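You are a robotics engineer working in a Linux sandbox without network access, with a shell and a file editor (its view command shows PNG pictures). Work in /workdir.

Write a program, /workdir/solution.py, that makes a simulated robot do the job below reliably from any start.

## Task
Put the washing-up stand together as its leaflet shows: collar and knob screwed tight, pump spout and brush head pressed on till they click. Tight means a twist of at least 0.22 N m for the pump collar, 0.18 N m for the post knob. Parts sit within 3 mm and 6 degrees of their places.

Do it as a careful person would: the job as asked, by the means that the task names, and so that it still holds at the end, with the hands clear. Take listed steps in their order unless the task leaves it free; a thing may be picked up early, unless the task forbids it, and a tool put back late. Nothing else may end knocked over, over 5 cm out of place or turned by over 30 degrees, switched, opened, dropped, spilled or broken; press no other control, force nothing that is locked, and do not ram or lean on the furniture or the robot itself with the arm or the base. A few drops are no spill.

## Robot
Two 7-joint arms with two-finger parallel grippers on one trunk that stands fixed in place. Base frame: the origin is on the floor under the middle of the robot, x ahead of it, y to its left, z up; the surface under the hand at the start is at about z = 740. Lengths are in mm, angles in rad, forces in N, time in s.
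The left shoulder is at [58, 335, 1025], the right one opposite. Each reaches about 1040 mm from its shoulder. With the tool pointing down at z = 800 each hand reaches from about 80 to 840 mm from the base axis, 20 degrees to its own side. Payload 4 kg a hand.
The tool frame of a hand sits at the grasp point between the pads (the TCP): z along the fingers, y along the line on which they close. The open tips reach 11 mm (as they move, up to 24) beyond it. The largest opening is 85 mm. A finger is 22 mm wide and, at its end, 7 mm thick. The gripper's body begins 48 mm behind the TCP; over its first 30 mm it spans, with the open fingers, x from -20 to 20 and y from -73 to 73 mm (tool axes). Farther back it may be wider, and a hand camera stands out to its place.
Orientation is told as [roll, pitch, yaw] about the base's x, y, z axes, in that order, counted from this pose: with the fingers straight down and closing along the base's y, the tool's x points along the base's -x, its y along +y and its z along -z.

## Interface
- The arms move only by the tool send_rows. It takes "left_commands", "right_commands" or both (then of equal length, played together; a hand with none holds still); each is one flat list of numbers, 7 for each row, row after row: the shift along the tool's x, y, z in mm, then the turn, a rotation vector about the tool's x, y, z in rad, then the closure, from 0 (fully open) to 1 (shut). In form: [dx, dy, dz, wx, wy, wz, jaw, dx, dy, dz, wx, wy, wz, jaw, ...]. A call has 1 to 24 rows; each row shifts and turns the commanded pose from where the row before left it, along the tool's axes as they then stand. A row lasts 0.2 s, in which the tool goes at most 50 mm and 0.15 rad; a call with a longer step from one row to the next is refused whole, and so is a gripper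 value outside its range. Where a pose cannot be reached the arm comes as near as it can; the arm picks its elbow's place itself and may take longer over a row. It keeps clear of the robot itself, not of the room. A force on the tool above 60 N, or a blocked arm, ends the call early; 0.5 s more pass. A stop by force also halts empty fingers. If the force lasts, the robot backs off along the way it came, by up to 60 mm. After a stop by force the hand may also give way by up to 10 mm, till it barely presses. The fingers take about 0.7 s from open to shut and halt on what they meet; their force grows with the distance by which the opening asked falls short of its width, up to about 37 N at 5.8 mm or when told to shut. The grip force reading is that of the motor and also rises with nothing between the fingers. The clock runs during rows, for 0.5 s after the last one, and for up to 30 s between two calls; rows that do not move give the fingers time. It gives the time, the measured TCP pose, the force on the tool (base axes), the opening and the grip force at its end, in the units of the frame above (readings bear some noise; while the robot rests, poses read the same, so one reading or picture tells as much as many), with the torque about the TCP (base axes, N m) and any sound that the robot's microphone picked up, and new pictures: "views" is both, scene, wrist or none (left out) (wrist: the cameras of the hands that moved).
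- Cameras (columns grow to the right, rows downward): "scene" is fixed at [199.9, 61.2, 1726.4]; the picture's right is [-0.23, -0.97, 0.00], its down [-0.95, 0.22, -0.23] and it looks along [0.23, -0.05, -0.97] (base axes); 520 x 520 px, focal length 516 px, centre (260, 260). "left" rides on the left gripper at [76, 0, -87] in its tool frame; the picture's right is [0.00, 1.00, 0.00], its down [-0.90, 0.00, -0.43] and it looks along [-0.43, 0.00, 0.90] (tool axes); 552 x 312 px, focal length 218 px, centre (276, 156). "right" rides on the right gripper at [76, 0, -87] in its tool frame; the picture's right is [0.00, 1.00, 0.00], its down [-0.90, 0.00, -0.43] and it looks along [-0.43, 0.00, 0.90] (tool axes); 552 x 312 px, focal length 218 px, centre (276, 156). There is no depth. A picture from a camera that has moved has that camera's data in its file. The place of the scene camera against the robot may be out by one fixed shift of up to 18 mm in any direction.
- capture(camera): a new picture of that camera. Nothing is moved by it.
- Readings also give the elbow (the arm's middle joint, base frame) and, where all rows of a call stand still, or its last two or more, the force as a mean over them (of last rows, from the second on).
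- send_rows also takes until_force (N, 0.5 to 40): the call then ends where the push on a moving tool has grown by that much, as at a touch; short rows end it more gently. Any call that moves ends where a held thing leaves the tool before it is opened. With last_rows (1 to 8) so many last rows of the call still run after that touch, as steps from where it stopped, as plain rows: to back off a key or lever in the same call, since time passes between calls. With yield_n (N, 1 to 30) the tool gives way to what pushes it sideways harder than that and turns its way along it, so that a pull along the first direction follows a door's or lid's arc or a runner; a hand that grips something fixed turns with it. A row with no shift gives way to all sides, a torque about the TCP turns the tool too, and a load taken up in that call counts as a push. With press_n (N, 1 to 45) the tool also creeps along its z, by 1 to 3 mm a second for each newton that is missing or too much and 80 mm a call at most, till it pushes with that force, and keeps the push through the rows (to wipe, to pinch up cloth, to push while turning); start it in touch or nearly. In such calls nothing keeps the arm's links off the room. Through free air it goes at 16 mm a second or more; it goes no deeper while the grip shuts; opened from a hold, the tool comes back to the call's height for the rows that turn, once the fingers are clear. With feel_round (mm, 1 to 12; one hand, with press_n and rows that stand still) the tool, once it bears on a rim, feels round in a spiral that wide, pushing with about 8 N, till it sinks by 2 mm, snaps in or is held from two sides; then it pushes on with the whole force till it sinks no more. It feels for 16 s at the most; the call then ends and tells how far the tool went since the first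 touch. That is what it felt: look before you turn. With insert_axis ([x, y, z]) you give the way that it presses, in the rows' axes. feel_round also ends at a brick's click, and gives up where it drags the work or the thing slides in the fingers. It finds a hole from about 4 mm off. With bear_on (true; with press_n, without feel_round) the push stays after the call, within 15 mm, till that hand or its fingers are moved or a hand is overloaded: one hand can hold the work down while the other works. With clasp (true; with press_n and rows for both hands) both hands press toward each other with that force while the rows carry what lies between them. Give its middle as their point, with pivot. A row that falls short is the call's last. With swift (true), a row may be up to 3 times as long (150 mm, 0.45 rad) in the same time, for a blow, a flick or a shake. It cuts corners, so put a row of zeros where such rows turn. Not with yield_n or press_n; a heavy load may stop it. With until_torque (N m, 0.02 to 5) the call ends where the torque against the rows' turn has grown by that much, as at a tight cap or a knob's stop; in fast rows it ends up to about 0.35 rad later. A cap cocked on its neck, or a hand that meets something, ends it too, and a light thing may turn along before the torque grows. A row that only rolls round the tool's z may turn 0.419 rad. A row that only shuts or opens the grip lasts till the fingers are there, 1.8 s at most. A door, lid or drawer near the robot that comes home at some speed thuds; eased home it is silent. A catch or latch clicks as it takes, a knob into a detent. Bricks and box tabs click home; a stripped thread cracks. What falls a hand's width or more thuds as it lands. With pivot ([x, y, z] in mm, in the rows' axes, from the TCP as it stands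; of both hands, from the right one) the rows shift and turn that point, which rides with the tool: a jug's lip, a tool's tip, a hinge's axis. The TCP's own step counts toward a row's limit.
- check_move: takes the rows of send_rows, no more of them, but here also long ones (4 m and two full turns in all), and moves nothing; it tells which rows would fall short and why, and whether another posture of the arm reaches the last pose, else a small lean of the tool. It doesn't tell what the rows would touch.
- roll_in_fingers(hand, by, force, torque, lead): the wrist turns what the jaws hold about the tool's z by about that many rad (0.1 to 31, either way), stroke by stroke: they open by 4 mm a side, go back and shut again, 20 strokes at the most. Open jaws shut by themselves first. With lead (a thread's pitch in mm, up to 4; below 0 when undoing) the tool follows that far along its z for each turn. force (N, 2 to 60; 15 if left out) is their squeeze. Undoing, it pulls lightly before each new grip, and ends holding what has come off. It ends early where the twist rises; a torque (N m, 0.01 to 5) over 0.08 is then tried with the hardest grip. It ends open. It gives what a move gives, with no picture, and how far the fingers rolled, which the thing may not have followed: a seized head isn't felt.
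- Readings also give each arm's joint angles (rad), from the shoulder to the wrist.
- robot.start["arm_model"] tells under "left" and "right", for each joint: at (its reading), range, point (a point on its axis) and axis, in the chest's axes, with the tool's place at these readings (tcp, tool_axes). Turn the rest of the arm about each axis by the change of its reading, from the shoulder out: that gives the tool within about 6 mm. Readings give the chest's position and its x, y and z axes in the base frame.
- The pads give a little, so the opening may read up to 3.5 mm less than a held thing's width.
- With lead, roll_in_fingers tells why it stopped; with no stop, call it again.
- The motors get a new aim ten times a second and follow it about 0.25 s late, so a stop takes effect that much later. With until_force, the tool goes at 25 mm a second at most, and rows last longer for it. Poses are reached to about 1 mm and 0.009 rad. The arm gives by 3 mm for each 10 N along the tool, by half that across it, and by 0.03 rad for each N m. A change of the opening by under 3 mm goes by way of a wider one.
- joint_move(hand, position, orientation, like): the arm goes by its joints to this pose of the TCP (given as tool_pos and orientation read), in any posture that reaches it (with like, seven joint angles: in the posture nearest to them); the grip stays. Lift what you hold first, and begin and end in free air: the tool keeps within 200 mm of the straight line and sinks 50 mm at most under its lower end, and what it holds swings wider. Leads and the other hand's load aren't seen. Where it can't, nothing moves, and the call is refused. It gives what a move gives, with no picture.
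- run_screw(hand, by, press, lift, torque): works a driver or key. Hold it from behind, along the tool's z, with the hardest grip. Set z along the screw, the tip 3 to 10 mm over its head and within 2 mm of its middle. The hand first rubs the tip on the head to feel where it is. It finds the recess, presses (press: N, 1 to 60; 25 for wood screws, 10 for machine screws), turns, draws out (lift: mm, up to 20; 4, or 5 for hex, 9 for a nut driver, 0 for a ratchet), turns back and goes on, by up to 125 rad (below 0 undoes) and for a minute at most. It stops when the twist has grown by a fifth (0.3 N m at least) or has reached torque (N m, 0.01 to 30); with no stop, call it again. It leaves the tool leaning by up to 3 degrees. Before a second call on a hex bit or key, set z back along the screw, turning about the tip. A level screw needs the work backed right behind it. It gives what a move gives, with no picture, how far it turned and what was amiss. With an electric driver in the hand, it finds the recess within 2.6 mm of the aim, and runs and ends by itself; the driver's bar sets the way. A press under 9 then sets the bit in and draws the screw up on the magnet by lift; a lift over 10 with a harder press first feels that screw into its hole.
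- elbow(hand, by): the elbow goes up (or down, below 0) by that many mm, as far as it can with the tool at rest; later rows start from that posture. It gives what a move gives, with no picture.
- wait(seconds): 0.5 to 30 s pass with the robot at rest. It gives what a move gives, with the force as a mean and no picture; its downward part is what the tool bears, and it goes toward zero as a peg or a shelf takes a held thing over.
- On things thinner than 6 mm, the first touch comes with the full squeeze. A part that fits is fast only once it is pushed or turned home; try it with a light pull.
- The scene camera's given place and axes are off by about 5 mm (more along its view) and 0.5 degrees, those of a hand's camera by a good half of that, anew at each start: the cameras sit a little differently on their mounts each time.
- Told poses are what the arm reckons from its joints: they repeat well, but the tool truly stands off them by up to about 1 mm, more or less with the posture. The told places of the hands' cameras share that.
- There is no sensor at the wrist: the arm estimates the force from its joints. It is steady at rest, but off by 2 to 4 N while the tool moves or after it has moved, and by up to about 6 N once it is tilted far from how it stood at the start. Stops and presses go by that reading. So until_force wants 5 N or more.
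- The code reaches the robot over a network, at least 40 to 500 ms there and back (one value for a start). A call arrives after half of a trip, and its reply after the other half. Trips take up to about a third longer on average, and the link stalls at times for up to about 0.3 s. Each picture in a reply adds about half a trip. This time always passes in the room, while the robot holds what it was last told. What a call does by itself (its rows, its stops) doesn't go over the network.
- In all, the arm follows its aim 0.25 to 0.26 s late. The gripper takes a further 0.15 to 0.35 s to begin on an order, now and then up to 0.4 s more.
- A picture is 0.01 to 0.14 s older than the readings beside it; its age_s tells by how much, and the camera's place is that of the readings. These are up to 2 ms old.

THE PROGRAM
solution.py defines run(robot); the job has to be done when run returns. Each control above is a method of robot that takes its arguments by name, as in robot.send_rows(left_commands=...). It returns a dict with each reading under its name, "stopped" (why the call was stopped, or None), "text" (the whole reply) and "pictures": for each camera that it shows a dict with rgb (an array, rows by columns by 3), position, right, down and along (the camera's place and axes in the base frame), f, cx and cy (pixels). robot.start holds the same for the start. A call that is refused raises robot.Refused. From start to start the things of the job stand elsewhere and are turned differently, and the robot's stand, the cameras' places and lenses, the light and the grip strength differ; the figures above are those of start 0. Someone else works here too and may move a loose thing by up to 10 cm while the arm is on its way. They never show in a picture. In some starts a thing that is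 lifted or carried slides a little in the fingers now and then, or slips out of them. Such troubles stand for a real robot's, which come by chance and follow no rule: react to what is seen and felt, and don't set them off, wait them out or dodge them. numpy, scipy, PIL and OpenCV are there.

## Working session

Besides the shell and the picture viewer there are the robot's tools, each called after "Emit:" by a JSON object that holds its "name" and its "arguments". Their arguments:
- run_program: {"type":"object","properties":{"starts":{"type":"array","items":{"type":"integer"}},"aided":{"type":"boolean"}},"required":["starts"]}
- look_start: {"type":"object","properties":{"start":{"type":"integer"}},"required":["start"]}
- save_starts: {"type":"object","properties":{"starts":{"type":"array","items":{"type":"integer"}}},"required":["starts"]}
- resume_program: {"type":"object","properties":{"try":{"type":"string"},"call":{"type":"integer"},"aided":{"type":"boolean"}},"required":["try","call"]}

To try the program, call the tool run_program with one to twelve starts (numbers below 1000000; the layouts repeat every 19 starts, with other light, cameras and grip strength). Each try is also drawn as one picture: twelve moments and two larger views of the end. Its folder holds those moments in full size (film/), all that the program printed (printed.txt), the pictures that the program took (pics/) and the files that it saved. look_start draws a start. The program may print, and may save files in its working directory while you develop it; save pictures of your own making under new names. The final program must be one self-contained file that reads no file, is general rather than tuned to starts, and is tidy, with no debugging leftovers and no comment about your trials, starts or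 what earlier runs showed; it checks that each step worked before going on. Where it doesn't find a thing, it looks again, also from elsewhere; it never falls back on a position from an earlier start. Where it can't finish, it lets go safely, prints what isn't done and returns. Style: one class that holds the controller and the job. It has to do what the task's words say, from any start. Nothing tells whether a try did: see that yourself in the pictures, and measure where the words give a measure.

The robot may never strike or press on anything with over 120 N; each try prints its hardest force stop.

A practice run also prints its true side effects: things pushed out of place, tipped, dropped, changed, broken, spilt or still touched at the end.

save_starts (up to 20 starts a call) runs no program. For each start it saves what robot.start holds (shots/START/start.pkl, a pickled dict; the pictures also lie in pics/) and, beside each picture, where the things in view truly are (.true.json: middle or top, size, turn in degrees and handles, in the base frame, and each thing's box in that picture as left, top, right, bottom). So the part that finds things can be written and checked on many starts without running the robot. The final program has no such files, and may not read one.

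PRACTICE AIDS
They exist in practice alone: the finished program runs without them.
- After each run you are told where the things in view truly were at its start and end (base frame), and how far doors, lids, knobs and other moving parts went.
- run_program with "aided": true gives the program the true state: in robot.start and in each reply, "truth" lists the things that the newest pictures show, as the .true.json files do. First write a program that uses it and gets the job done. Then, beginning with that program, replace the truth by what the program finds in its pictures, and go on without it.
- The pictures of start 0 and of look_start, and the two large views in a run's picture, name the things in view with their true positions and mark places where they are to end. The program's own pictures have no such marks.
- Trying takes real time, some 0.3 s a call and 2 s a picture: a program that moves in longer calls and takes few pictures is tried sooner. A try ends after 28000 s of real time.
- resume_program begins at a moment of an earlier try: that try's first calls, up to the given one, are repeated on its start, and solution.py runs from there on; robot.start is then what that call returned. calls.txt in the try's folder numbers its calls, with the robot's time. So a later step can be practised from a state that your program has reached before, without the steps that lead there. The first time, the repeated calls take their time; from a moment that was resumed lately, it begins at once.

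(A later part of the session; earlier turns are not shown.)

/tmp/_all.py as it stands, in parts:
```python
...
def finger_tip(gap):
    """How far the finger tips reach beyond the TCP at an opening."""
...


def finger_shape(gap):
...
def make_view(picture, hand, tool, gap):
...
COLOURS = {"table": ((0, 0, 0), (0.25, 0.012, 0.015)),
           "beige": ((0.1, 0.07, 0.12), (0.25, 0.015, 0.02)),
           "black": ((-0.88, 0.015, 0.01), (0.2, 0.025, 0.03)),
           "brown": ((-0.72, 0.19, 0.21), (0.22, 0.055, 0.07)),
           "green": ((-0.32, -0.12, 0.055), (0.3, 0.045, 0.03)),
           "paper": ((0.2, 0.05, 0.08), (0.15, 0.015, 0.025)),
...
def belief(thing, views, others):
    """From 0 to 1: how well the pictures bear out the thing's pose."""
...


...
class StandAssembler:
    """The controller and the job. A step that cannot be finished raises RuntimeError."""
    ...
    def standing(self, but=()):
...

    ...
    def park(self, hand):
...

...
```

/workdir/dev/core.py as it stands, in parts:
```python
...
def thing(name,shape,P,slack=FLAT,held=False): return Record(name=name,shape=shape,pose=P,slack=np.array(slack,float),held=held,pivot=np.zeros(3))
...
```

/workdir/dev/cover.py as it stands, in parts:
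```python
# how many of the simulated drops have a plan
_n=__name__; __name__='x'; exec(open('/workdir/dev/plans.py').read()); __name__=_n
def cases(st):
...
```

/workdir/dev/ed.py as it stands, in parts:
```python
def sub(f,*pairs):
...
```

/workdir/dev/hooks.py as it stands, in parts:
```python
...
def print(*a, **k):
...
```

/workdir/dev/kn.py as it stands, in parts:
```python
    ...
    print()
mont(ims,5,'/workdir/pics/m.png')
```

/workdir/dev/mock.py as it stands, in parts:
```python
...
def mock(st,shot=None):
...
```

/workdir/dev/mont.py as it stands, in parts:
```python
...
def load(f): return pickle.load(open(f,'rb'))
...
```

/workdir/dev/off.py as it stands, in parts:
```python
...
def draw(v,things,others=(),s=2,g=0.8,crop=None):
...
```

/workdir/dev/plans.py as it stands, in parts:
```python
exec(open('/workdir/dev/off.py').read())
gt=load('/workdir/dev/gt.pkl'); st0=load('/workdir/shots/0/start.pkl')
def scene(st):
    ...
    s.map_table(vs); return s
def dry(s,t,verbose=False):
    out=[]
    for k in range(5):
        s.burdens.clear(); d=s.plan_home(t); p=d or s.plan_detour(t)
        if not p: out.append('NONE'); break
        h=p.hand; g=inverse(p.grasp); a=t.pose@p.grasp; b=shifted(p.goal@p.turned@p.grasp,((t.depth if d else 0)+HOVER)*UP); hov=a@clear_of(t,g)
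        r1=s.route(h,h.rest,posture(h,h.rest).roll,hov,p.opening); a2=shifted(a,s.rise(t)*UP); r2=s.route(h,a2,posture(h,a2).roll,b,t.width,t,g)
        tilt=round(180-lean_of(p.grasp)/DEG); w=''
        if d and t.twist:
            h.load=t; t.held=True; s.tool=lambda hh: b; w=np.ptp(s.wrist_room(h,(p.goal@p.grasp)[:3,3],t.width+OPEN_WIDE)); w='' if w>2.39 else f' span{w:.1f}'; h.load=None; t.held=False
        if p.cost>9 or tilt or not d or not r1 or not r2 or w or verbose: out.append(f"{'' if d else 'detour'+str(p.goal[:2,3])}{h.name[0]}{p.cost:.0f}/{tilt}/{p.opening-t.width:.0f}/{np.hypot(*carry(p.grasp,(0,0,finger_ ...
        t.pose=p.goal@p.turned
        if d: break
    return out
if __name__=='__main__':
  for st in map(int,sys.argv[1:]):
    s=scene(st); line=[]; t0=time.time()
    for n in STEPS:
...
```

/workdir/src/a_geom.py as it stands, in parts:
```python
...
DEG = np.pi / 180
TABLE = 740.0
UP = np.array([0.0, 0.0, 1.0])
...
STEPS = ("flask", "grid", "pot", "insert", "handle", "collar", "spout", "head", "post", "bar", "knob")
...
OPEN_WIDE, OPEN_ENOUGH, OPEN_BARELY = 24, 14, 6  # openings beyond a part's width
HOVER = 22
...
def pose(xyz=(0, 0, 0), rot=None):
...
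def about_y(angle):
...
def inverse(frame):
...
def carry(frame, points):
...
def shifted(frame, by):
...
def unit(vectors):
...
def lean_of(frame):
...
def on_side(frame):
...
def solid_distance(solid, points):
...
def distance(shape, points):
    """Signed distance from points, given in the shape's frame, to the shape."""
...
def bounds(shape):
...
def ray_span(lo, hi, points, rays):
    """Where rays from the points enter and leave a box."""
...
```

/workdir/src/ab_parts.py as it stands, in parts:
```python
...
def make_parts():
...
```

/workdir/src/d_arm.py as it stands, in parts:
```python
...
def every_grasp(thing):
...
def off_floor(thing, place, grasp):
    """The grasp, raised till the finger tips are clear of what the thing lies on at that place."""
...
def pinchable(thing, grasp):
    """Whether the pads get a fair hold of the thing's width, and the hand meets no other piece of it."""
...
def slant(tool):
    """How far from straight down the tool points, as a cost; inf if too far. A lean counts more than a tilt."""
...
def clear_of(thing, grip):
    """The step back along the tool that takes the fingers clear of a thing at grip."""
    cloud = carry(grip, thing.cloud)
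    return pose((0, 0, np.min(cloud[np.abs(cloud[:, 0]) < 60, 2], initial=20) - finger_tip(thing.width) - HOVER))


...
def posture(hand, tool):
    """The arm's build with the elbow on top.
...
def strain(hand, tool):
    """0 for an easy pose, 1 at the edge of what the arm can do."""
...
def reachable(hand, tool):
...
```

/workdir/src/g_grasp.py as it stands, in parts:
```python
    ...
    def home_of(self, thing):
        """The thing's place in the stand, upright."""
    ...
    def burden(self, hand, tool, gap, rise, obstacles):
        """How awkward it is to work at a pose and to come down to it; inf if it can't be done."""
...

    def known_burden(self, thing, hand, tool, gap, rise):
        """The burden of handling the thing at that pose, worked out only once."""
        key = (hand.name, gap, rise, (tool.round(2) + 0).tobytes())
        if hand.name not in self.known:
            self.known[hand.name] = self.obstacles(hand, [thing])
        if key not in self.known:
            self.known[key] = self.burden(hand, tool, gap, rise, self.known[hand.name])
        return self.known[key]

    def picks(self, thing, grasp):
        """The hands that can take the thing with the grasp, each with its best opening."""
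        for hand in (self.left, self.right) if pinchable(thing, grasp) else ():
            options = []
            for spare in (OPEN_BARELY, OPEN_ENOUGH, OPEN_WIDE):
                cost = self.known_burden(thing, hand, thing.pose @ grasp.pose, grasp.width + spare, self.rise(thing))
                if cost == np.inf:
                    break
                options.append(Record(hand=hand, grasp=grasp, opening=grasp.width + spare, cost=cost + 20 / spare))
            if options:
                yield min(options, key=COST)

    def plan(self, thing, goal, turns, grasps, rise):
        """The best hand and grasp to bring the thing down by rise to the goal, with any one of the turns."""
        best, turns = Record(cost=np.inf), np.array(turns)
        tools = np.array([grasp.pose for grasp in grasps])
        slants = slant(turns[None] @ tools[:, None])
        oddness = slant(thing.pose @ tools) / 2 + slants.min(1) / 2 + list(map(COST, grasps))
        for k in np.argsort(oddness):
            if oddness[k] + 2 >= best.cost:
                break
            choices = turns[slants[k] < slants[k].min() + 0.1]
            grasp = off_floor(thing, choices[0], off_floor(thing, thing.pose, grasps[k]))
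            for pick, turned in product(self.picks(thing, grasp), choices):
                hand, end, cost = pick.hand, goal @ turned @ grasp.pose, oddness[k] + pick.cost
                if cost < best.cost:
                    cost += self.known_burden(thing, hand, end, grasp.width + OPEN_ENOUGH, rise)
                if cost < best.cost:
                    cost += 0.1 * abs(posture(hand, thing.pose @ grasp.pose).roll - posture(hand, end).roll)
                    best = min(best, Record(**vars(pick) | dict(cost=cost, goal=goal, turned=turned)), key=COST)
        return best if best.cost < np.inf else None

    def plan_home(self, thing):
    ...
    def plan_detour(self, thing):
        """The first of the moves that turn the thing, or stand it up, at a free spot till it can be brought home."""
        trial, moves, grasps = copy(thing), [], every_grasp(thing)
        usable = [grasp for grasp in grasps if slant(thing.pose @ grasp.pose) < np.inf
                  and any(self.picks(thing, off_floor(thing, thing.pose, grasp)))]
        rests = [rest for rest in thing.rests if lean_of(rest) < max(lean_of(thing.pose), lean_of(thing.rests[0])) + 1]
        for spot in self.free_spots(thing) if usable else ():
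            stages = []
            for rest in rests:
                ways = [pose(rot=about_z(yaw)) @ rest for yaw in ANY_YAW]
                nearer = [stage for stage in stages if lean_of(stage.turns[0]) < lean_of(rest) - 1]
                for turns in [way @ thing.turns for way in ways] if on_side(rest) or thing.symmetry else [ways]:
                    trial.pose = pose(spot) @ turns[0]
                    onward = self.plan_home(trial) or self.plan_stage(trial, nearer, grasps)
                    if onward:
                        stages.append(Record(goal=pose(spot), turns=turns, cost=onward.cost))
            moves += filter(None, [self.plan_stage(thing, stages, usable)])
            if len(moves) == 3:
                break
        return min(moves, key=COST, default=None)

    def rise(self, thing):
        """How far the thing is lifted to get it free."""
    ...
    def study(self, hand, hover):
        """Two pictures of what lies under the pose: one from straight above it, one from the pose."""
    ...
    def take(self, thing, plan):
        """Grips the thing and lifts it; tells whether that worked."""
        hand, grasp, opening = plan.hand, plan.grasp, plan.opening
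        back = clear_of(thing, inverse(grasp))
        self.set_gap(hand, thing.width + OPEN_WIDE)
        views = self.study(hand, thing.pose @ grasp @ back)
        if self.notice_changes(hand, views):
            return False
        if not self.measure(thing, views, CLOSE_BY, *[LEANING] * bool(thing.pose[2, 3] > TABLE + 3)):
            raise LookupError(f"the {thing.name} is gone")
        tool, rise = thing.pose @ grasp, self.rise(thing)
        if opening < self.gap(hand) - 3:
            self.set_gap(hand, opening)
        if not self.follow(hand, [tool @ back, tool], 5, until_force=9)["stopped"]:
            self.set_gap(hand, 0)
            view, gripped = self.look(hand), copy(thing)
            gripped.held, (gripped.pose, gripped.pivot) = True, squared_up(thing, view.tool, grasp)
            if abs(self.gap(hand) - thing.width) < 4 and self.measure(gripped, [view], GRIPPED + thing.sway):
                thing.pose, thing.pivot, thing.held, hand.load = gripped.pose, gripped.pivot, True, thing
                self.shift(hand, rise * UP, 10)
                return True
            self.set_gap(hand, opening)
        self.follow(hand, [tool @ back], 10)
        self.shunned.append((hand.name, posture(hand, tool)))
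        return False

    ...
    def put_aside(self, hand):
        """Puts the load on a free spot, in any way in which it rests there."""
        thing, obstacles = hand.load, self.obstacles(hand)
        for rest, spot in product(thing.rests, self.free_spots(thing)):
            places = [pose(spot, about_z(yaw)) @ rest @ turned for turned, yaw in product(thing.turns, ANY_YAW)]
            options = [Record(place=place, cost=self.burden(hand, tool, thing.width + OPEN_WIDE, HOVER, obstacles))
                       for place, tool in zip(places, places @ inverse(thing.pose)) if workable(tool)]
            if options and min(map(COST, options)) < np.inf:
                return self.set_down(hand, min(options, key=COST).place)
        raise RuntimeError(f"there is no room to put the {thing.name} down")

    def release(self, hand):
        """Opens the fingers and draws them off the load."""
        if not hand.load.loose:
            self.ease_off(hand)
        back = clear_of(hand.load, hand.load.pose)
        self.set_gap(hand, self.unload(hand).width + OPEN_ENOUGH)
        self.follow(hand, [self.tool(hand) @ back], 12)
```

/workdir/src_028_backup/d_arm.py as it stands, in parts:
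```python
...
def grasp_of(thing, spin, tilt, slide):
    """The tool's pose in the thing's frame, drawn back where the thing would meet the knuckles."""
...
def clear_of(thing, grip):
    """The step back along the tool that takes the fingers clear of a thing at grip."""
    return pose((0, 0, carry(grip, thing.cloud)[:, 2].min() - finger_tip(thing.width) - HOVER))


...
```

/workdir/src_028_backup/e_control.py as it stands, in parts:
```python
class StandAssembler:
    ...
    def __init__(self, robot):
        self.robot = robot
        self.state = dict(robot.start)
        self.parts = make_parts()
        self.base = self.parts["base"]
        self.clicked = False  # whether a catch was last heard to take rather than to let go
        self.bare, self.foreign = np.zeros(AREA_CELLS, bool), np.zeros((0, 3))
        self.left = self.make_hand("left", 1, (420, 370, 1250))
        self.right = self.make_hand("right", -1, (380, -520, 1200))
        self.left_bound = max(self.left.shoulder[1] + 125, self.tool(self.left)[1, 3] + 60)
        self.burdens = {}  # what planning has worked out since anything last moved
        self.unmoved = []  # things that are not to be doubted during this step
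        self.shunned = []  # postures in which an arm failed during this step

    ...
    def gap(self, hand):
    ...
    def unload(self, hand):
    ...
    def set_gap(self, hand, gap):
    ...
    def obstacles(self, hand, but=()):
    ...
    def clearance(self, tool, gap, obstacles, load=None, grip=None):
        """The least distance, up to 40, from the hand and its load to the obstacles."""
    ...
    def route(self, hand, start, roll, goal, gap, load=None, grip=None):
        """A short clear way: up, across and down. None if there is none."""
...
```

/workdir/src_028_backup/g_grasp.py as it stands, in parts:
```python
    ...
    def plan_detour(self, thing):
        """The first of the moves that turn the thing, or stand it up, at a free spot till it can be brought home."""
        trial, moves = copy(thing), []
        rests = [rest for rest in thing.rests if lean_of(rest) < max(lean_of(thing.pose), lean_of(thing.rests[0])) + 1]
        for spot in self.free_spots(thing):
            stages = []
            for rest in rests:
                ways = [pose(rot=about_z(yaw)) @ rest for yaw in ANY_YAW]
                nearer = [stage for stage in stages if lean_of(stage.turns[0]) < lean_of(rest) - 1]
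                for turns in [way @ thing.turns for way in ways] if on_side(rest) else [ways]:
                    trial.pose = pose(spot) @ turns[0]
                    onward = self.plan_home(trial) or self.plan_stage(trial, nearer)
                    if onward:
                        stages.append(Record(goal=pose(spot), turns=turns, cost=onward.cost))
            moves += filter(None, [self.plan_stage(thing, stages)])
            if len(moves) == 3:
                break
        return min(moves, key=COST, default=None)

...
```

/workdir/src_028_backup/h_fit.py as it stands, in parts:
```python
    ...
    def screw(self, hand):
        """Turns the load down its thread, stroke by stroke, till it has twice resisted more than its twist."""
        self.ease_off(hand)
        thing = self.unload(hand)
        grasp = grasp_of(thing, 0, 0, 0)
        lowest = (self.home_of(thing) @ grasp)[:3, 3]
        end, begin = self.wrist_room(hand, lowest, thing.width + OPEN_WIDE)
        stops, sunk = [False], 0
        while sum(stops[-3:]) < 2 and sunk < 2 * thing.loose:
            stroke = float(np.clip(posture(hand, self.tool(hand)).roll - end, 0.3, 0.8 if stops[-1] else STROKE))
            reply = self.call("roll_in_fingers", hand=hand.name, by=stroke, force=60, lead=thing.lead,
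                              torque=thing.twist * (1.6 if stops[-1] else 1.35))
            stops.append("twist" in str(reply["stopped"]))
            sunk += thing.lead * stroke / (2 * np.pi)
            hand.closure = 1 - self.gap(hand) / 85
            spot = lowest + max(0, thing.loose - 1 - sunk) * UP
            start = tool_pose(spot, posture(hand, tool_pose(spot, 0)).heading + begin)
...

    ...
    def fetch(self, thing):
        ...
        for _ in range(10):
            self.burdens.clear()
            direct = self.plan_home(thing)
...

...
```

```bash
cd /workdir && cat > /tmp/e2.py <<'E'
import sys; sys.path.insert(0,'/workdir/dev')
from ed import sub
sub('src/d_arm.py',('''    cloud = carry(grip, thing.cloud)
    return pose((0, 0, np.min(cloud[np.abs(cloud[:, 0]) < 60, 2], initial=20) - finger_tip(thing.width) - HOVER))
''','''    return pose((0, 0, carry(grip, thing.cloud)[:, 2].min() - finger_tip(thing.width) - HOVER))
'''))
sub('src/e_control.py',('self.burdens = {}','self.known = {}'))
sub('src/h_fit.py',('self.burdens.clear()','self.known.clear()'),('grasp_of(thing, 0, 0, 0)','thing.grasps[0].pose'))
sub('src/g_grasp.py',('if on_side(rest) or thing.symmetry else','if on_side(rest) else'),
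('''        back = clear_of(thing, inverse(grasp))
        self.set_gap(hand, thing.width + OPEN_WIDE)
        views = self.study(hand, thing.pose @ grasp @ back)
''','''        back = clear_of(thing, inverse(grasp.pose))
        self.set_gap(hand, grasp.width + OPEN_WIDE)
        views = self.study(hand, thing.pose @ grasp.pose @ back)
'''),
('tool, rise = thing.pose @ grasp, self','tool, rise = thing.pose @ grasp.pose, self'),
('abs(self.gap(hand) - thing.width) < 4','abs(self.gap(hand) - grasp.width) < 4'),
(('            options = [Record(place=place','            if options and'),'''            options = [Record(place=place, cost=slant(tool) + self.burden(hand, tool, opening, HOVER, obstacles))
                       for place, tool in zip(places, places @ inverse(thing.pose)) if slant(tool) < np.inf]
'''),
('''        thing, obstacles = hand.load, self.obstacles(hand)
        for rest, spot''','''        thing, obstacles, opening = hand.load, self.obstacles(hand), self.gap(hand) + OPEN_ENOUGH
        for rest, spot'''),
('''        back = clear_of(hand.load, hand.load.pose)
        self.set_gap(hand, self.unload(hand).width + OPEN_ENOUGH)
''','''        back = clear_of(hand.load, hand.load.pose)
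        self.unload(hand)
        self.set_gap(hand, self.gap(hand) + OPEN_ENOUGH)
'''))
sub('dev/plans.py',(('def dry','if __name__'),'''def dry(s,t,verbose=False):
    out=[]
    for k in range(6):
        s.known.clear(); d=s.plan_home(t); p=d or s.plan_detour(t)
        if not p: out.append('NONE'); break
        h=p.hand; G=p.grasp.pose; W=p.grasp.width; g=inverse(G); a=t.pose@G; b=shifted(p.goal@p.turned@G,((t.depth if d else 0)+HOVER)*UP); hov=a@clear_of(t,g)
        r1=s.route(h,h.rest,posture(h,h.rest).roll,hov,min(85,W+OPEN_WIDE)); a2=shifted(a,s.rise(t)*UP); r2=s.route(h,a2,posture(h,a2).roll,b,W,t,g)
        tilt=round(180-lean_of(b)/DEG); w=''
        if s.clearance(hov,min(85,W+OPEN_WIDE),s.obstacles(h,[t]))<0: w+=' HOVERHIT'
        if min(s.clearance(a@pose(clear_of(t,g)[:3,3]*f),p.opening,s.obstacles(h,[t])) for f in (.33,.66,1))<0: w+=' WAYHIT'
        if not reachable(h,hov): w+=' FAR'
        if p.cost>9 or tilt or not d or not r1 or not r2 or w or verbose: out.append(f"{'' if d else 'via%d:'%round(lean_of(p.turned)/DEG)}{h.name[0]}{p.cost:.0f}/t{180-lean_of(a)/DEG:.0f}({np.arcsin(abs(a[2,1]))/DEG:.0f})>{tilt}({np.arcsin(abs(b[2,1]))/DEG:.0f})/w{W:.0f}+{p.opening-W:.0f}{'' if r1 else ' NOROUTE1'}{'' if r2 else ' NOROUTE2'}{w}")
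        t.pose=p.goal@p.turned
        if d: break
    else: out.append('LOOP')
    return out
'''))
E
python3 /tmp/e2.py; cat > /tmp/t.py <<'E'
exec(open('/workdir/dev/off.py').read())
t0=time.time(); P=make_parts(); print(time.time()-t0)
for n in STEPS:
    t=P[n]; t0=time.time(); ok=[bool(pinchable(t,off_floor(t,np.eye(4),g))) for g in t.grasps]; G=every_grasp(t); print(n,sum(ok),len(ok),len(G),round(time.time()-t0,1),end=' ')
    for r in t.rests:
        u=[g for g in G if slant(r@g.pose)<np.inf and pinchable(t,off_floor(t,r,g))]
        print(round(lean_of(r)/DEG),{w:sum(g.width==w for g in u) for w in {g.width for g in u}},end=' ')
    print()
E
python3 /tmp/t.py; timeout 500 dev/par.sh dev/plans.py
```

```text
0.06595754623413086
flask 20 20 144 0.0 0 {52: 44} 90 {52: 22} 180 {52: 44} 
grid 30 30 1872 0.1 0 {48: 242, 72: 132} 90 {48: 242, 16: 182} 90 {72: 132, 16: 194} 
pot 120 120 2664 0.2 0 {45.6: 792} 90 {42: 22, 45.6: 306} 180 {45.6: 792} 
insert 216 216 4320 0.2 82 {6: 10, 15: 150} 
handle 120 120 3456 0.2 0 {29.6: 144, 20: 528, 21.2: 264} 93 {29.6: 62, 20: 116, 21.2: 26} 
collar 24 24 936 0.0 0 {38.8: 264} 90 {16: 22, 38.8: 74} 180 {38.8: 240} 
spout 30 30 1368 0.1 0 {24: 66, 47.3: 268} 90 {24.2: 22, 47.3: 26} 90 {24.2: 22, 47.3: 26} 180 {24: 60, 47.3: 90} 
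head 120 120 1800 0.1 0 {42: 528} 90 {42: 180, 36.2: 22} 180 {42: 504} 
post 36 36 1152 0.1 90 {16: 170} 
bar 42 42 1872 0.1 0 {22: 448} 90 {12: 96} 153 {22: 364} 180 {22: 436} 
knob 24 24 936 0.0 0 {27: 264} 90 {19: 22, 27: 38} 180 {27: 240} 
19 6 insert:r10/t10(0)>10(0)/w15+24 spout:l7/t10(0)>10(0)/w24+24
20 7 insert:r9/t10(0)>10(0)/w15+24 collar:r10/t0(0)>0(0)/w39+24
21 7 insert:l10/t10(0)>10(0)/w15+24
22 4 insert:r11/t10(0)>10(0)/w15+24
23 5 grid:l9/t10(0)>10(0)/w48+24 insert:l10/t10(0)>10(0)/w15+24
24 5 insert:r10/t10(0)>10(0)/w15+24
25 7 grid:l7/t10(0)>10(0)/w48+24 insert:via82:l52/t2(0)>2(0)/w15+24,l18/t40(0)>42(0)/w15+24
26 6 insert:l17/t40(0)>42(0)/w15+24 head:r5/t10(0)>10(0)/w42+24 bar:l8/t10(0)>10(0)/w22+24
27 7 grid:l10/t10(0)>10(0)/w48+24 insert:l10/t10(0)>10(0)/w15+24
28 8 flask:l4/t10(0)>10(0)/w52+24 insert:l10/t10(0)>10(0)/w15+24 bar:l12/t0(0)>0(0)/w22+14
29 6 insert:r10/t10(0)>10(0)/w15+24
30 8 insert:l12/t20(0)>20(0)/w15+24 post:r7/t10(0)>10(0)/w16+24
31 6 grid:r10/t0(0)>0(0)/w48+24 insert:r11/t10(0)>10(0)/w15+24 spout:l5/t10(0)>10(0)/w24+24
32 7 grid:r10/t0(0)>0(0)/w48+24 insert:l19/t40(0)>42(0)/w15+24 post:l5/t10(0)>10(0)/w16+24 knob:via0:l39/t10(0)>10(0)/w27+24
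33 8 insert:r10/t10(0)>10(0)/w15+24 head:r6/t10(0)>10(0)/w42+24
34 7 insert:r9/t10(0)>10(0)/w15+24
35 6 insert:r10/t10(0)>10(0)/w15+24 spout:l7/t10(0)>10(0)/w24+24
36 7 insert:l11/t10(0)>10(0)/w15+24
37 4 grid:l8/t10(0)>10(0)/w48+24 pot:r8/t10(0)>10(0)/w46+24 insert:l20/t42(15)>42(0)/w15+6
```

```bash
cd /workdir && grep -hE "^take (insert|knob)" runs/019_start{37,32,25,51}/log.txt runs/02[468]_start{56,75,94,113,89,108,82,101}/log.txt 2>/dev/null; (export OMP_NUM_THREADS=1; nohup python3 dev/cover.py 19 20 21 22 23 24 25 26 27 28 > /tmp/ca.txt 2>&1 & nohup python3 dev/cover.py 29 30 31 32 33 34 35 36 37 > /tmp/cb.txt 2>&1 & ) ; sleep 560; cat /tmp/ca.txt /tmp/cb.txt | awk '{n[$2]++; if(/NONE/)f[$2]++; if(/NOROUTE|HIT|FAR|LOOP/)r[$2]++} END{for(k in n) print k,n[k],f[k]+0,r[k]+0}'
```

```text
take insert right 17.1 tilt 42 spare 24 to [549. 216. 768.]
take insert right 19.8 tilt 42 spare 24 to [421. 144. 768.]
take insert right 20.0 tilt 42 spare 24 to [421. 145. 768.]
take knob left 8.1 tilt 0 spare 24 to [465.  58. 928.]
take insert right 19.7 tilt 42 spare 24 to [421. 145. 768.]
take knob left 8.1 tilt 0 spare 24 to [466.  58. 928.]
take insert left 17.7 tilt 42 spare 24 to [549. 217. 768.]
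take insert left 66.6 tilt 80 spare 24 to [537. 293. 740.]
take insert left 18.7 tilt 42 spare 24 to [420. 129. 768.]
take insert left 67.2 tilt 80 spare 24 to [537. 290. 740.]
take insert left 19.2 tilt 42 spare 24 to [420. 129. 768.]
take knob left 5.2 tilt 0 spare 24 to [467.  41. 928.]
insert 30 3 2
grid 30 1 0
flask 30 0 1
pot 30 0 3
spout 24 4 0
knob 24 3 0
post 24 0 8
head 24 0 0
handle 30 0 0
bar 24 5 1
collar 26 0 4
```

```bash
cd /workdir && cat /tmp/ca.txt /tmp/cb.txt | grep -E "NONE|NOROUTE|HIT|FAR|LOOP" | sort -k2,2 -s | cut -c1-170; cat > /tmp/t.py <<'E'
_n=__name__; __name__='x'; exec(open('/workdir/dev/plans.py').read()); __name__=_n
s=scene(32)
for n in STEPS[:-1]: dry(s,s.parts[n]); s.parts[n].fitted=True
t=s.parts['knob']; print(t.pose[:3,3], s.left_bound); s.known.clear()
for g in t.grasps[::2]:
    a=t.pose@g.pose; print([round(strain(h,a),2) for h in (s.left,s.right)], [round(s.clearance(shifted(a,z*UP),33,s.obstacles(s.left,[t])),1) for z in (0,11,22,270)],[p.cost for p in s.picks(t,g)])
E
python3 /tmp/t.py
```

```text
19:28 bar l90@-0 [419. -48.] NONE 3s
19:29 bar l177@20 [499.  21.] NONE 5s
21:28 bar l0@36 [476.  72.] NONE 1s
21:29 bar l0@26 [500.  62.] NONE 2s
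29:29 bar l10@25 [459.  27.] via0:l53/t28(7)>20(0)/w22+14 NOROUTE2 FAR l4/t0(0)>0(0)/w22+24 5s
30:27 bar l123@0 [686.  25.] NONE 3s
20:16 collar l180@26 [433.  56.] via90:l104/t50(0)>40(0)/w39+24 FAR via0:r51/t42(15)>50(0)/w39+24 r4/t0(0)>0(0)/w39+24 14s
23:15 collar l180@26 [578. 113.] via90:l105/t40(0)>50(0)/w39+14 FAR via0:r49/t40(0)>50(0)/w39+24 l4/t0(0)>0(0)/w39+24 22s
29:15 collar l180@-0 [460. 235.] via90:l103/t40(0)>50(0)/w39+24 HOVERHIT WAYHIT via0:r48/t40(0)>50(0)/w39+24 l4/t0(0)>0(0)/w39+24 14s
32:15 collar l43@101 [556. 222.] l11/t43(2)>0(0)/w39+24 FAR 0s
30:1 flask l90@0 [488. 231.] via0:l52/t40(0)>50(0)/w52+24 FAR l3/t0(0)>0(0)/w52+24 2s
21:5 grid l0@-0 [387. 159.] NONE 1s
19:11 insert l82@0 [ 498. -117.] NONE 1s
20:10 insert l76@28 [502.  48.] l19/t46(1)>30(0)/w15+24 FAR 0s
21:11 insert l82@0 [339.  72.] NONE 1s
29:10 insert l82@0 [ 481. -159.] NONE 1s
32:11 insert l82@26 [598. 178.] via82:l64/t31(29)>12(0)/w15+14 FAR l15/t40(0)>42(0)/w15+24 4s
19:30 knob l0@-0 [592.  12.] NONE 1s
22:30 knob l90@26 [518. 107.] NONE 0s
32:31 knob l0@26 [585. 151.] NONE 1s
19:24 post l90@26 [554.  99.] via90:l63/t0(0)>0(0)/w16+14 l15/t48(0)>42(0)/w16+24 HOVERHIT WAYHIT 2s
19:25 post l90@26 [551. -29.] via90:l65/t0(0)>0(0)/w16+24 l16/t48(0)>42(0)/w16+24 FAR 2s
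19:26 post l90@26 [477. -57.] l15/t48(0)>42(0)/w16+24 FAR 0s
29:24 post l75@0 [420. -72.] l21/t46(12)>30(0)/w16+6 FAR 0s
29:25 post l90@-0 [537. 151.] via90:l59/t1(1)>0(0)/w16+14 l14/t48(0)>42(0)/w16+24 HOVERHIT WAYHIT 1s
29:26 post l113@0 [ 350. -262.] via90:l56/t10(9)>20(0)/w16+24 l14/t48(0)>42(0)/w16+24 HOVERHIT WAYHIT 3s
31:24 post l90@0 [666.  60.] via90:l53/t10(0)>10(0)/w16+24 l16/t48(0)>42(0)/w16+24 FAR 2s
31:26 post l90@0 [670.  37.] via90:l54/t10(0)>10(0)/w16+24 l16/t48(0)>42(0)/w16+24 FAR 2s
20:6 pot l90@0 [ 379. -178.] via0:r57/t50(32)>50(0)/w46+14 HOVERHIT WAYHIT r7/t0(0)>0(0)/w46+24 14s
23:8 pot l90@-0 [452. -51.] via0:l62/t48(30)>50(0)/w46+6 NOROUTE2 l6/t0(0)>0(0)/w46+24 13s
31:7 pot l90@0 [ 454. -102.] via0:r55/t42(13)>50(0)/w46+14 HOVERHIT WAYHIT FAR r5/t0(0)>0(0)/w46+24 13s
20:18 spout l180@0 [384.  83.] NONE 10s
21:19 spout l0@0 [398. 131.] NONE 1s
22:19 spout l180@0 [572. 200.] NONE 0s
31:18 spout l90@-0 [458. 180.] NONE 0s
[310.08 345.14 739.5 ] 571.5327535247811
[np.float64(1.43), np.float64(1.03)] [40.0, 40.0, 40.0, 40.0] []
[np.float64(1.43), np.float64(1.03)] [np.float64(33.2), 40.0, 40.0, 40.0] []
[np.float64(1.43), np.float64(1.03)] [np.float64(28.7), np.float64(36.8), 40.0, 40.0] []
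[np.float64(1.43), np.float64(1.03)] [np.float64(29.2), np.float64(37.2), 40.0, 40.0] []
[np.float64(1.43), np.float64(1.03)] [np.float64(31.2), np.float64(38.7), 40.0, 40.0] []
[np.float64(1.43), np.float64(1.03)] [40.0, 40.0, 40.0, 40.0] []
[np.float64(1.43), np.float64(1.03)] [40.0, 40.0, 40.0, 40.0] []
[np.float64(1.43), np.float64(1.03)] [np.float64(33.2), 40.0, 40.0, 40.0] []
[np.float64(1.43), np.float64(1.23)] [np.float64(28.7), np.float64(36.8), 40.0, 40.0] []
[np.float64(1.43), np.float64(1.03)] [np.float64(29.2), np.float64(37.2), 40.0, 40.0] []
[np.float64(1.43), np.float64(1.03)] [np.float64(31.2), np.float64(38.7), 40.0, 40.0] []
[np.float64(1.43), np.float64(1.03)] [40.0, 40.0, 40.0, 40.0] []
```

```bash
cd /workdir && pkill -f cover.py; cat > /tmp/e3.py <<'E'
import sys; sys.path.insert(0,'/workdir/dev')
from ed import sub
sub('src/g_grasp.py',
(('    def known_burden','    def picks'),'''    def known_burden(self, thing, hand, place, grasp, spare, rise):
        """The burden of handling the thing at that place, with the way out along the tool; worked out only once."""
        tool, gap = place @ grasp.pose, grasp.width + spare
        key = (hand.name, gap, rise, (tool.round(2) + 0).tobytes())
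        if hand.name not in self.known:
            self.known[hand.name] = self.obstacles(hand, [thing])
        if key not in self.known:
            obstacles, back = self.known[hand.name], clear_of(thing, inverse(grasp.pose))[:3, 3]
            cost = self.burden(hand, tool, gap, rise, obstacles) if reachable(hand, tool @ pose(back)) else np.inf
            free = cost < np.inf and all(self.clearance(tool @ pose(share * back), gap, obstacles) > 4 * share
                                         for share in (0.5, 1))
            self.known[key] = cost if free else np.inf
        return self.known[key]

'''),
('self.known_burden(thing, hand, thing.pose @ grasp.pose, grasp.width + spare, self.rise(thing))','self.known_burden(thing, hand, thing.pose, grasp, spare, self.rise(thing))'),
('self.known_burden(thing, hand, end, grasp.width + OPEN_ENOUGH, rise)','self.known_burden(thing, hand, goal @ turned, grasp, OPEN_ENOUGH, rise)'),
('''        self.set_gap(hand, grasp.width + OPEN_WIDE)
        views = self.study(hand, thing.pose @ grasp.pose @ back)
''','''        hover, wide = thing.pose @ grasp.pose @ back, grasp.width + OPEN_WIDE
        self.set_gap(hand, wide if self.clearance(hover, wide, self.obstacles(hand)) > 4 else opening)
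        views = self.study(hand, hover)
'''))
sub('dev/plans.py',("if s.clearance(hov,min(85,W+OPEN_WIDE),s.obstacles(h,[t]))<0: w+=' HOVERHIT'","pass"))
E
python3 /tmp/e3.py; cat > dev/top.py <<'E'
# top view of simulated drop cases: python3 dev/top.py 19:28 ...
_m=__name__; __name__='x'; exec(open('/workdir/dev/cover.py').read()); __name__=_m
ims=[]
for a in sys.argv[1:]:
    st,kk=map(int,a.split(':'))
    for s,t,k in cases(st):
        if k!=kk: continue
        im=np.full((330,330,3),255,np.uint8); c=carry(t.pose,t.middle)
        pts=[(p,(int(np.clip(200-(p[2]-740)*1.5,0,200)),)*2+(230,)) for p in s.obstacles(s.left,[t])]+[(p,(230,0,0)) for p in carry(t.pose,t.cloud)]
        for p,col in sorted(pts,key=lambda q:q[0][2]): cv2.circle(im,(int(165-(p[1]-c[1])*1.5),int(165-(p[0]-c[0])*1.5)),2,col,-1)
        cv2.putText(im,f'{a} {t.name}',(3,14),0,.5,(0,120,0),2); ims.append(np.pad(im,((1,1),(1,1),(0,0))))
while len(ims)%4: ims.append(ims[0]*0)
cv2.imwrite('/workdir/pics/m.png',np.vstack([np.hstack(ims[i:i+4]) for i in range(0,len(ims),4)])[...,::-1])
E
python3 dev/top.py 19:29 21:28 21:29 21:5 19:11 21:11 29:10 19:30 22:30 32:31 21:19 31:18
```

```text
(no output)
```

View /workdir/pics/m.png

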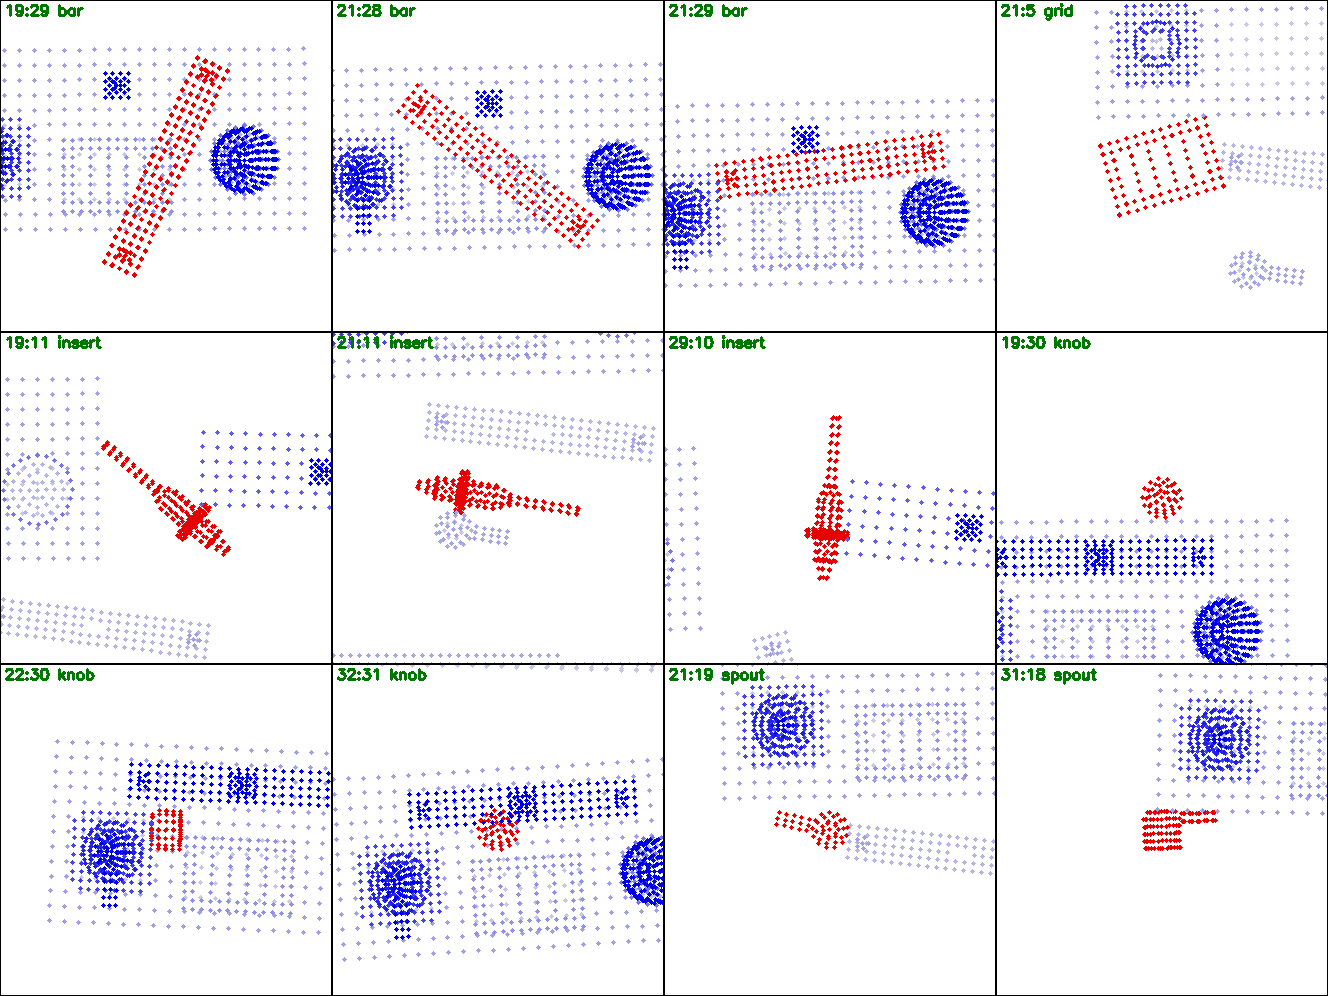

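```bash
cd /workdir && cat > dev/synth.py <<'E'
# find_again on rendered pictures of the simulated drops (dev only): python3 dev/synth.py 19 20 (ONLY=..., ALL=1)
_k=__name__; __name__='x'; exec(open('/workdir/dev/mock.py').read()); __name__=_k
MIX=np.linalg.inv(np.array([[1/3,1,.5],[1/3,-1,.5],[1/3,0,-1]])); LIGHT=unit(np.array([-.35,.25,1]))
def render(cam,items,rng):
    v,u=np.mgrid[:312,:552]; rays=(unit(np.stack([(u-275.5)/218,(v-155.5)/218,1+0*u],-1).reshape(-1,3))@cam[:3,:3].T); eye=cam[:3,3]
    depth=np.where(rays[:,2]<-1e-3,(TABLE-eye[2])/np.minimum(rays[:,2],-1e-3),1e5); tone=np.zeros((len(rays),3))
    for shape,X in items:
        b=inverse(X); e=carry(b,eye); r=rays@b[:3,:3].T; lo,hi=bounds(shape); near,far=ray_span(lo-.1,hi+.1,e[None],r); idx=np.where((far>near)&(near<depth))[0]; t=near[idx]; hits=[]
        for _ in range(40):
            if not len(idx): break
            d=distance(shape,e+t[:,None]*r[idx]); h=d<.06; hits.append((idx[h],t[h])); t=t+np.maximum(d*.9,.15); k=~h&(t<far[idx]); idx,t=idx[k],t[k]
        if not hits: continue
        idx,t=map(np.concatenate,zip(*hits)); k=t<depth[idx]; idx,t=idx[k],t[k]; p=e+t[:,None]*r[idx]; depth[idx]=t
        n=unit(np.stack([distance(shape,p+.1*a)-distance(shape,p-.1*a) for a in np.eye(3)],1))@X[:3,:3].T; sol=[q for q in shape if not q.hole]
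        tone[idx]=np.array([COLOURS[q.colour or 'black'][0] for q in sol])[np.argmin([solid_distance(q,p) for q in sol],0)]; tone[idx,0]+=.42*(n@LIGHT-.65)
    rgb=(np.exp((tone+[5.05,0,0])@MIX)-20).reshape(312,552,3)
    return np.clip(cv2.GaussianBlur(rgb,(0,0),.8)+rng.normal(0,2,rgb.shape),0,255).astype(np.uint8)
class Synth(Mock):
    find_again=StandAssembler.find_again
    def look(s,h):
        tool=s.tool(h); items=[(s.parts[n].shape,X) for n,X in s.true.items()]+[(finger_shape(s.gap(h)),tool)]
        v=make_view(dict(rgb=render(tool@h.mount,items,np.random.default_rng(0)),f=218.,cx=276,cy=156),h,tool,s.gap(h)); s.views.append(v); return v
    def search(s,t,views,*a,**k):
        r=super().search(t,views,*a,**k); s.notes.append(f"{len(views)}v:"+(f"{belief(t,views,s.standing()):.2f}/{off(t,s.true[t.name]):.0f}" if r else 'no')); return r
    def sweep(s,*a): raise RuntimeError('sweep')
def off(t,Y): return np.percentile(np.abs(distance([q for q in t.shape if not q.hole or t.name in('pot','collar')],carry(inverse(Y)@t.pose,t.cloud[distance([q for q in t.shape if not q.hole or t.name in('pot','collar')],t.cloud)>-.2]))),97)
def scenes(st):
    s=mock(st); s.__class__=Synth; D=load(f'/workdir/dev/drops_{st}.pkl'); only=os.environ.get('ONLY','').split()
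    for h in (s.left,s.right): h.table_tone=np.array([5.05,0,0],np.float32); s.park(h)
    for n in STEPS:
        t=s.parts[n]
        for k,(m,Y) in enumerate(D):
            if m!=n: continue
            z=carry(Y,t.cloud)[:,2].min()-TABLE
            plain=min(abs(lean_of(r)-lean_of(Y)) for r in t.rests+[about_y(np.pi)]*(n=='grid'))<3*DEG and min(abs(z-f) for f in (0,26,70))<2
            if (n in only and not plain or f'{st}:{k}' in only) if only else plain==bool(os.environ.get('PLAIN')):
                s.true={p.name:p.pose for p in s.standing()}|{n:Y}; rng=np.random.default_rng(k); t.pose=pose(Y[:3,3]+[*rng.normal(0,35,2),100]); s.views=[]; s.notes=[]; s.shunned=[]; yield s,t,k,Y,z
        t.pose=s.home_of(t); t.fitted=True
if __name__=='__main__':
  for st in map(int,sys.argv[1:]):
    for s,t,k,Y,z in scenes(st):
        t0=time.time()
        try: s.find_again(t,s.left if Y[1,3]>0 else s.right); e=off(t,Y); r='ok' if e<2.5 else 'BAD'
        except RuntimeError as x: r='BAD '+str(x)
        print(f'{st}:{k}',t.name,f'l{lean_of(Y)/DEG:.0f}@{z:.0f}',r,*s.notes,f'{time.time()-t0:.0f}s',flush=True)
        if os.environ.get('PIC'): ims=[draw(v,[t],s.standing(),1) for v in s.views[:6]]; ims+=[ims[0]*0]*(6-len(ims)); cv2.imwrite('/workdir/pics/m.png',np.vstack([np.hstack(ims[:3]),np.hstack(ims[3:])])[...,::-1])
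E
ONLY="19:4" PIC=1 python3 dev/synth.py 19
```

```text
19:4 grid l32@-0 ok 3v:0.94/0 3v:0.96/0 70s
```

View /workdir/pics/m.png

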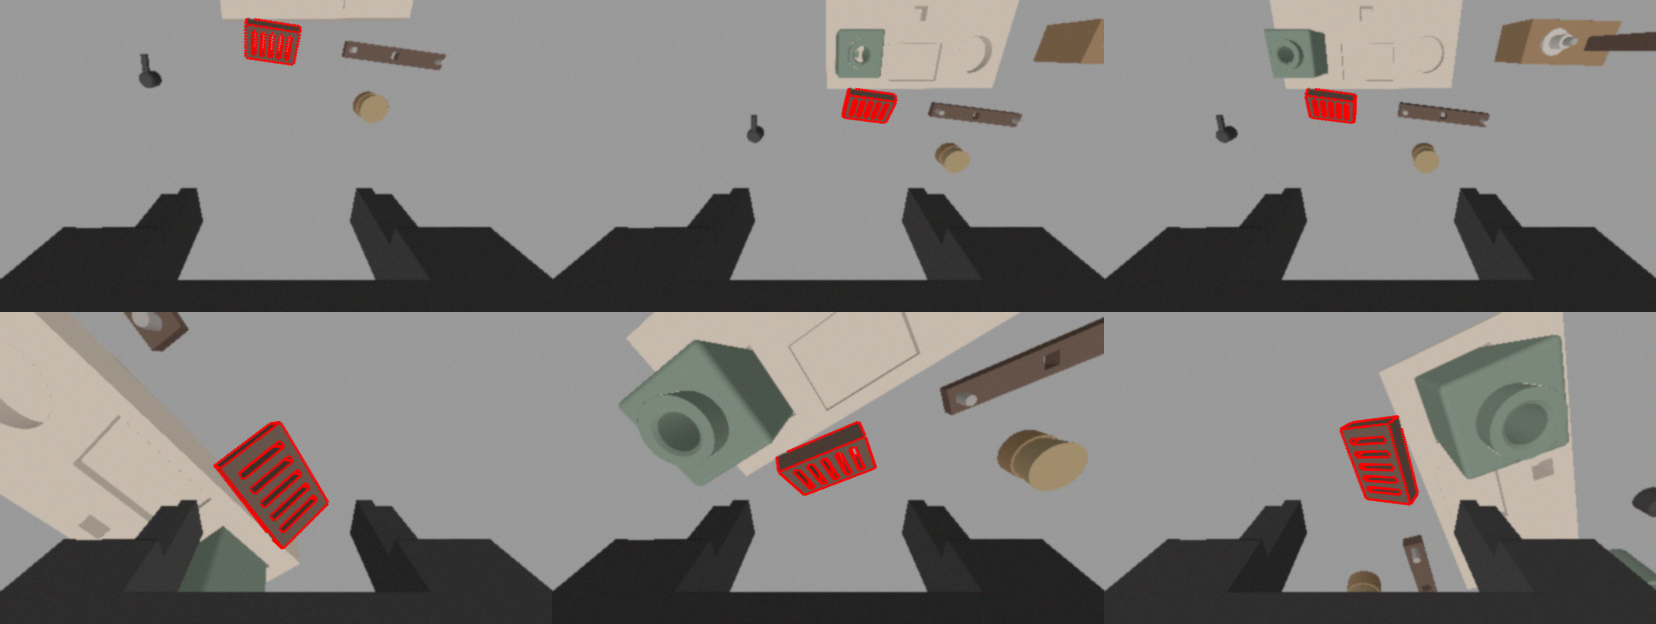

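```bash
cd /workdir && export OMP_NUM_THREADS=1; ONLY="19:4 19:8" python3 -m cProfile -s tottime dev/synth.py 19 | head -32 | cut -c1-150
```

```text
19:4 grid l32@-0 ok 3v:0.94/0 3v:0.96/0 89s
19:8 pot l41@12 BAD sweep 3v:0.77/4 3v:no 29s
         52543666 function calls (51859799 primitive calls) in 120.632 seconds

   Ordered by: internal time

   ncalls  tottime  percall  cumtime  percall filename:lineno(function)
  1854619   14.072    0.000   14.072    0.000 {method 'reduce' of 'numpy.ufunc' objects}
     8151    9.599    0.001   83.582    0.010 _all.py:424(match_edges)
       36    8.607    0.239   12.302    0.342 _all.py:611(likely_poses)
1330560/665280    6.740    0.000   10.305    0.000 numeric.py:1219(roll)
   340414    5.746    0.000   14.846    0.000 _all.py:172(ray_span)
   145979    5.237    0.000   28.004    0.000 _all.py:179(hidden)
    14868    5.058    0.000    5.058    0.000 {built-in method numpy._core._multiarray_umath.c_einsum}
   135973    4.464    0.000    8.559    0.000 _all.py:141(solid_distance)
   339694    3.937    0.000   15.459    0.000 _all.py:199(segment)
   869190    3.185    0.000    7.414    0.000 _linalg.py:2623(norm)
   376013    3.050    0.000    4.556    0.000 function_base.py:26(linspace)
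   392131    2.451    0.000   32.307    0.000 _all.py:207(solid_edges)
   997920    2.344    0.000   12.743    0.000 _all.py:215(<genexpr>)
   468549    2.264    0.000    2.404    0.000 _all.py:93(carry)
   505373    1.962    0.000    1.962    0.000 _all.py:149(<genexpr>)
   339694    1.839    0.000    3.255    0.000 _shape_base_impl.py:1211(tile)
   925646    1.727    0.000    2.822    0.000 numeric.py:1420(normalize_axis_tuple)
      662    1.588    0.002   68.602    0.104 _all.py:463(fit)
    10602    1.422    0.000   26.128    0.002 _all.py:407(in_sight)
    24193    1.351    0.000    1.351    0.000 {remap}
     2080    1.107    0.001    1.107    0.001 {warpPerspective}
   404281    1.086    0.000    1.086    0.000 _methods.py:98(_clip)
   205818    0.989    0.000    2.103    0.000 _all.py:89(inverse)
       12    0.984    0.082    6.875    0.573 synth.py:4(render)
   145248    0.888    0.000    5.053    0.000 {built-in method builtins.sum}
```

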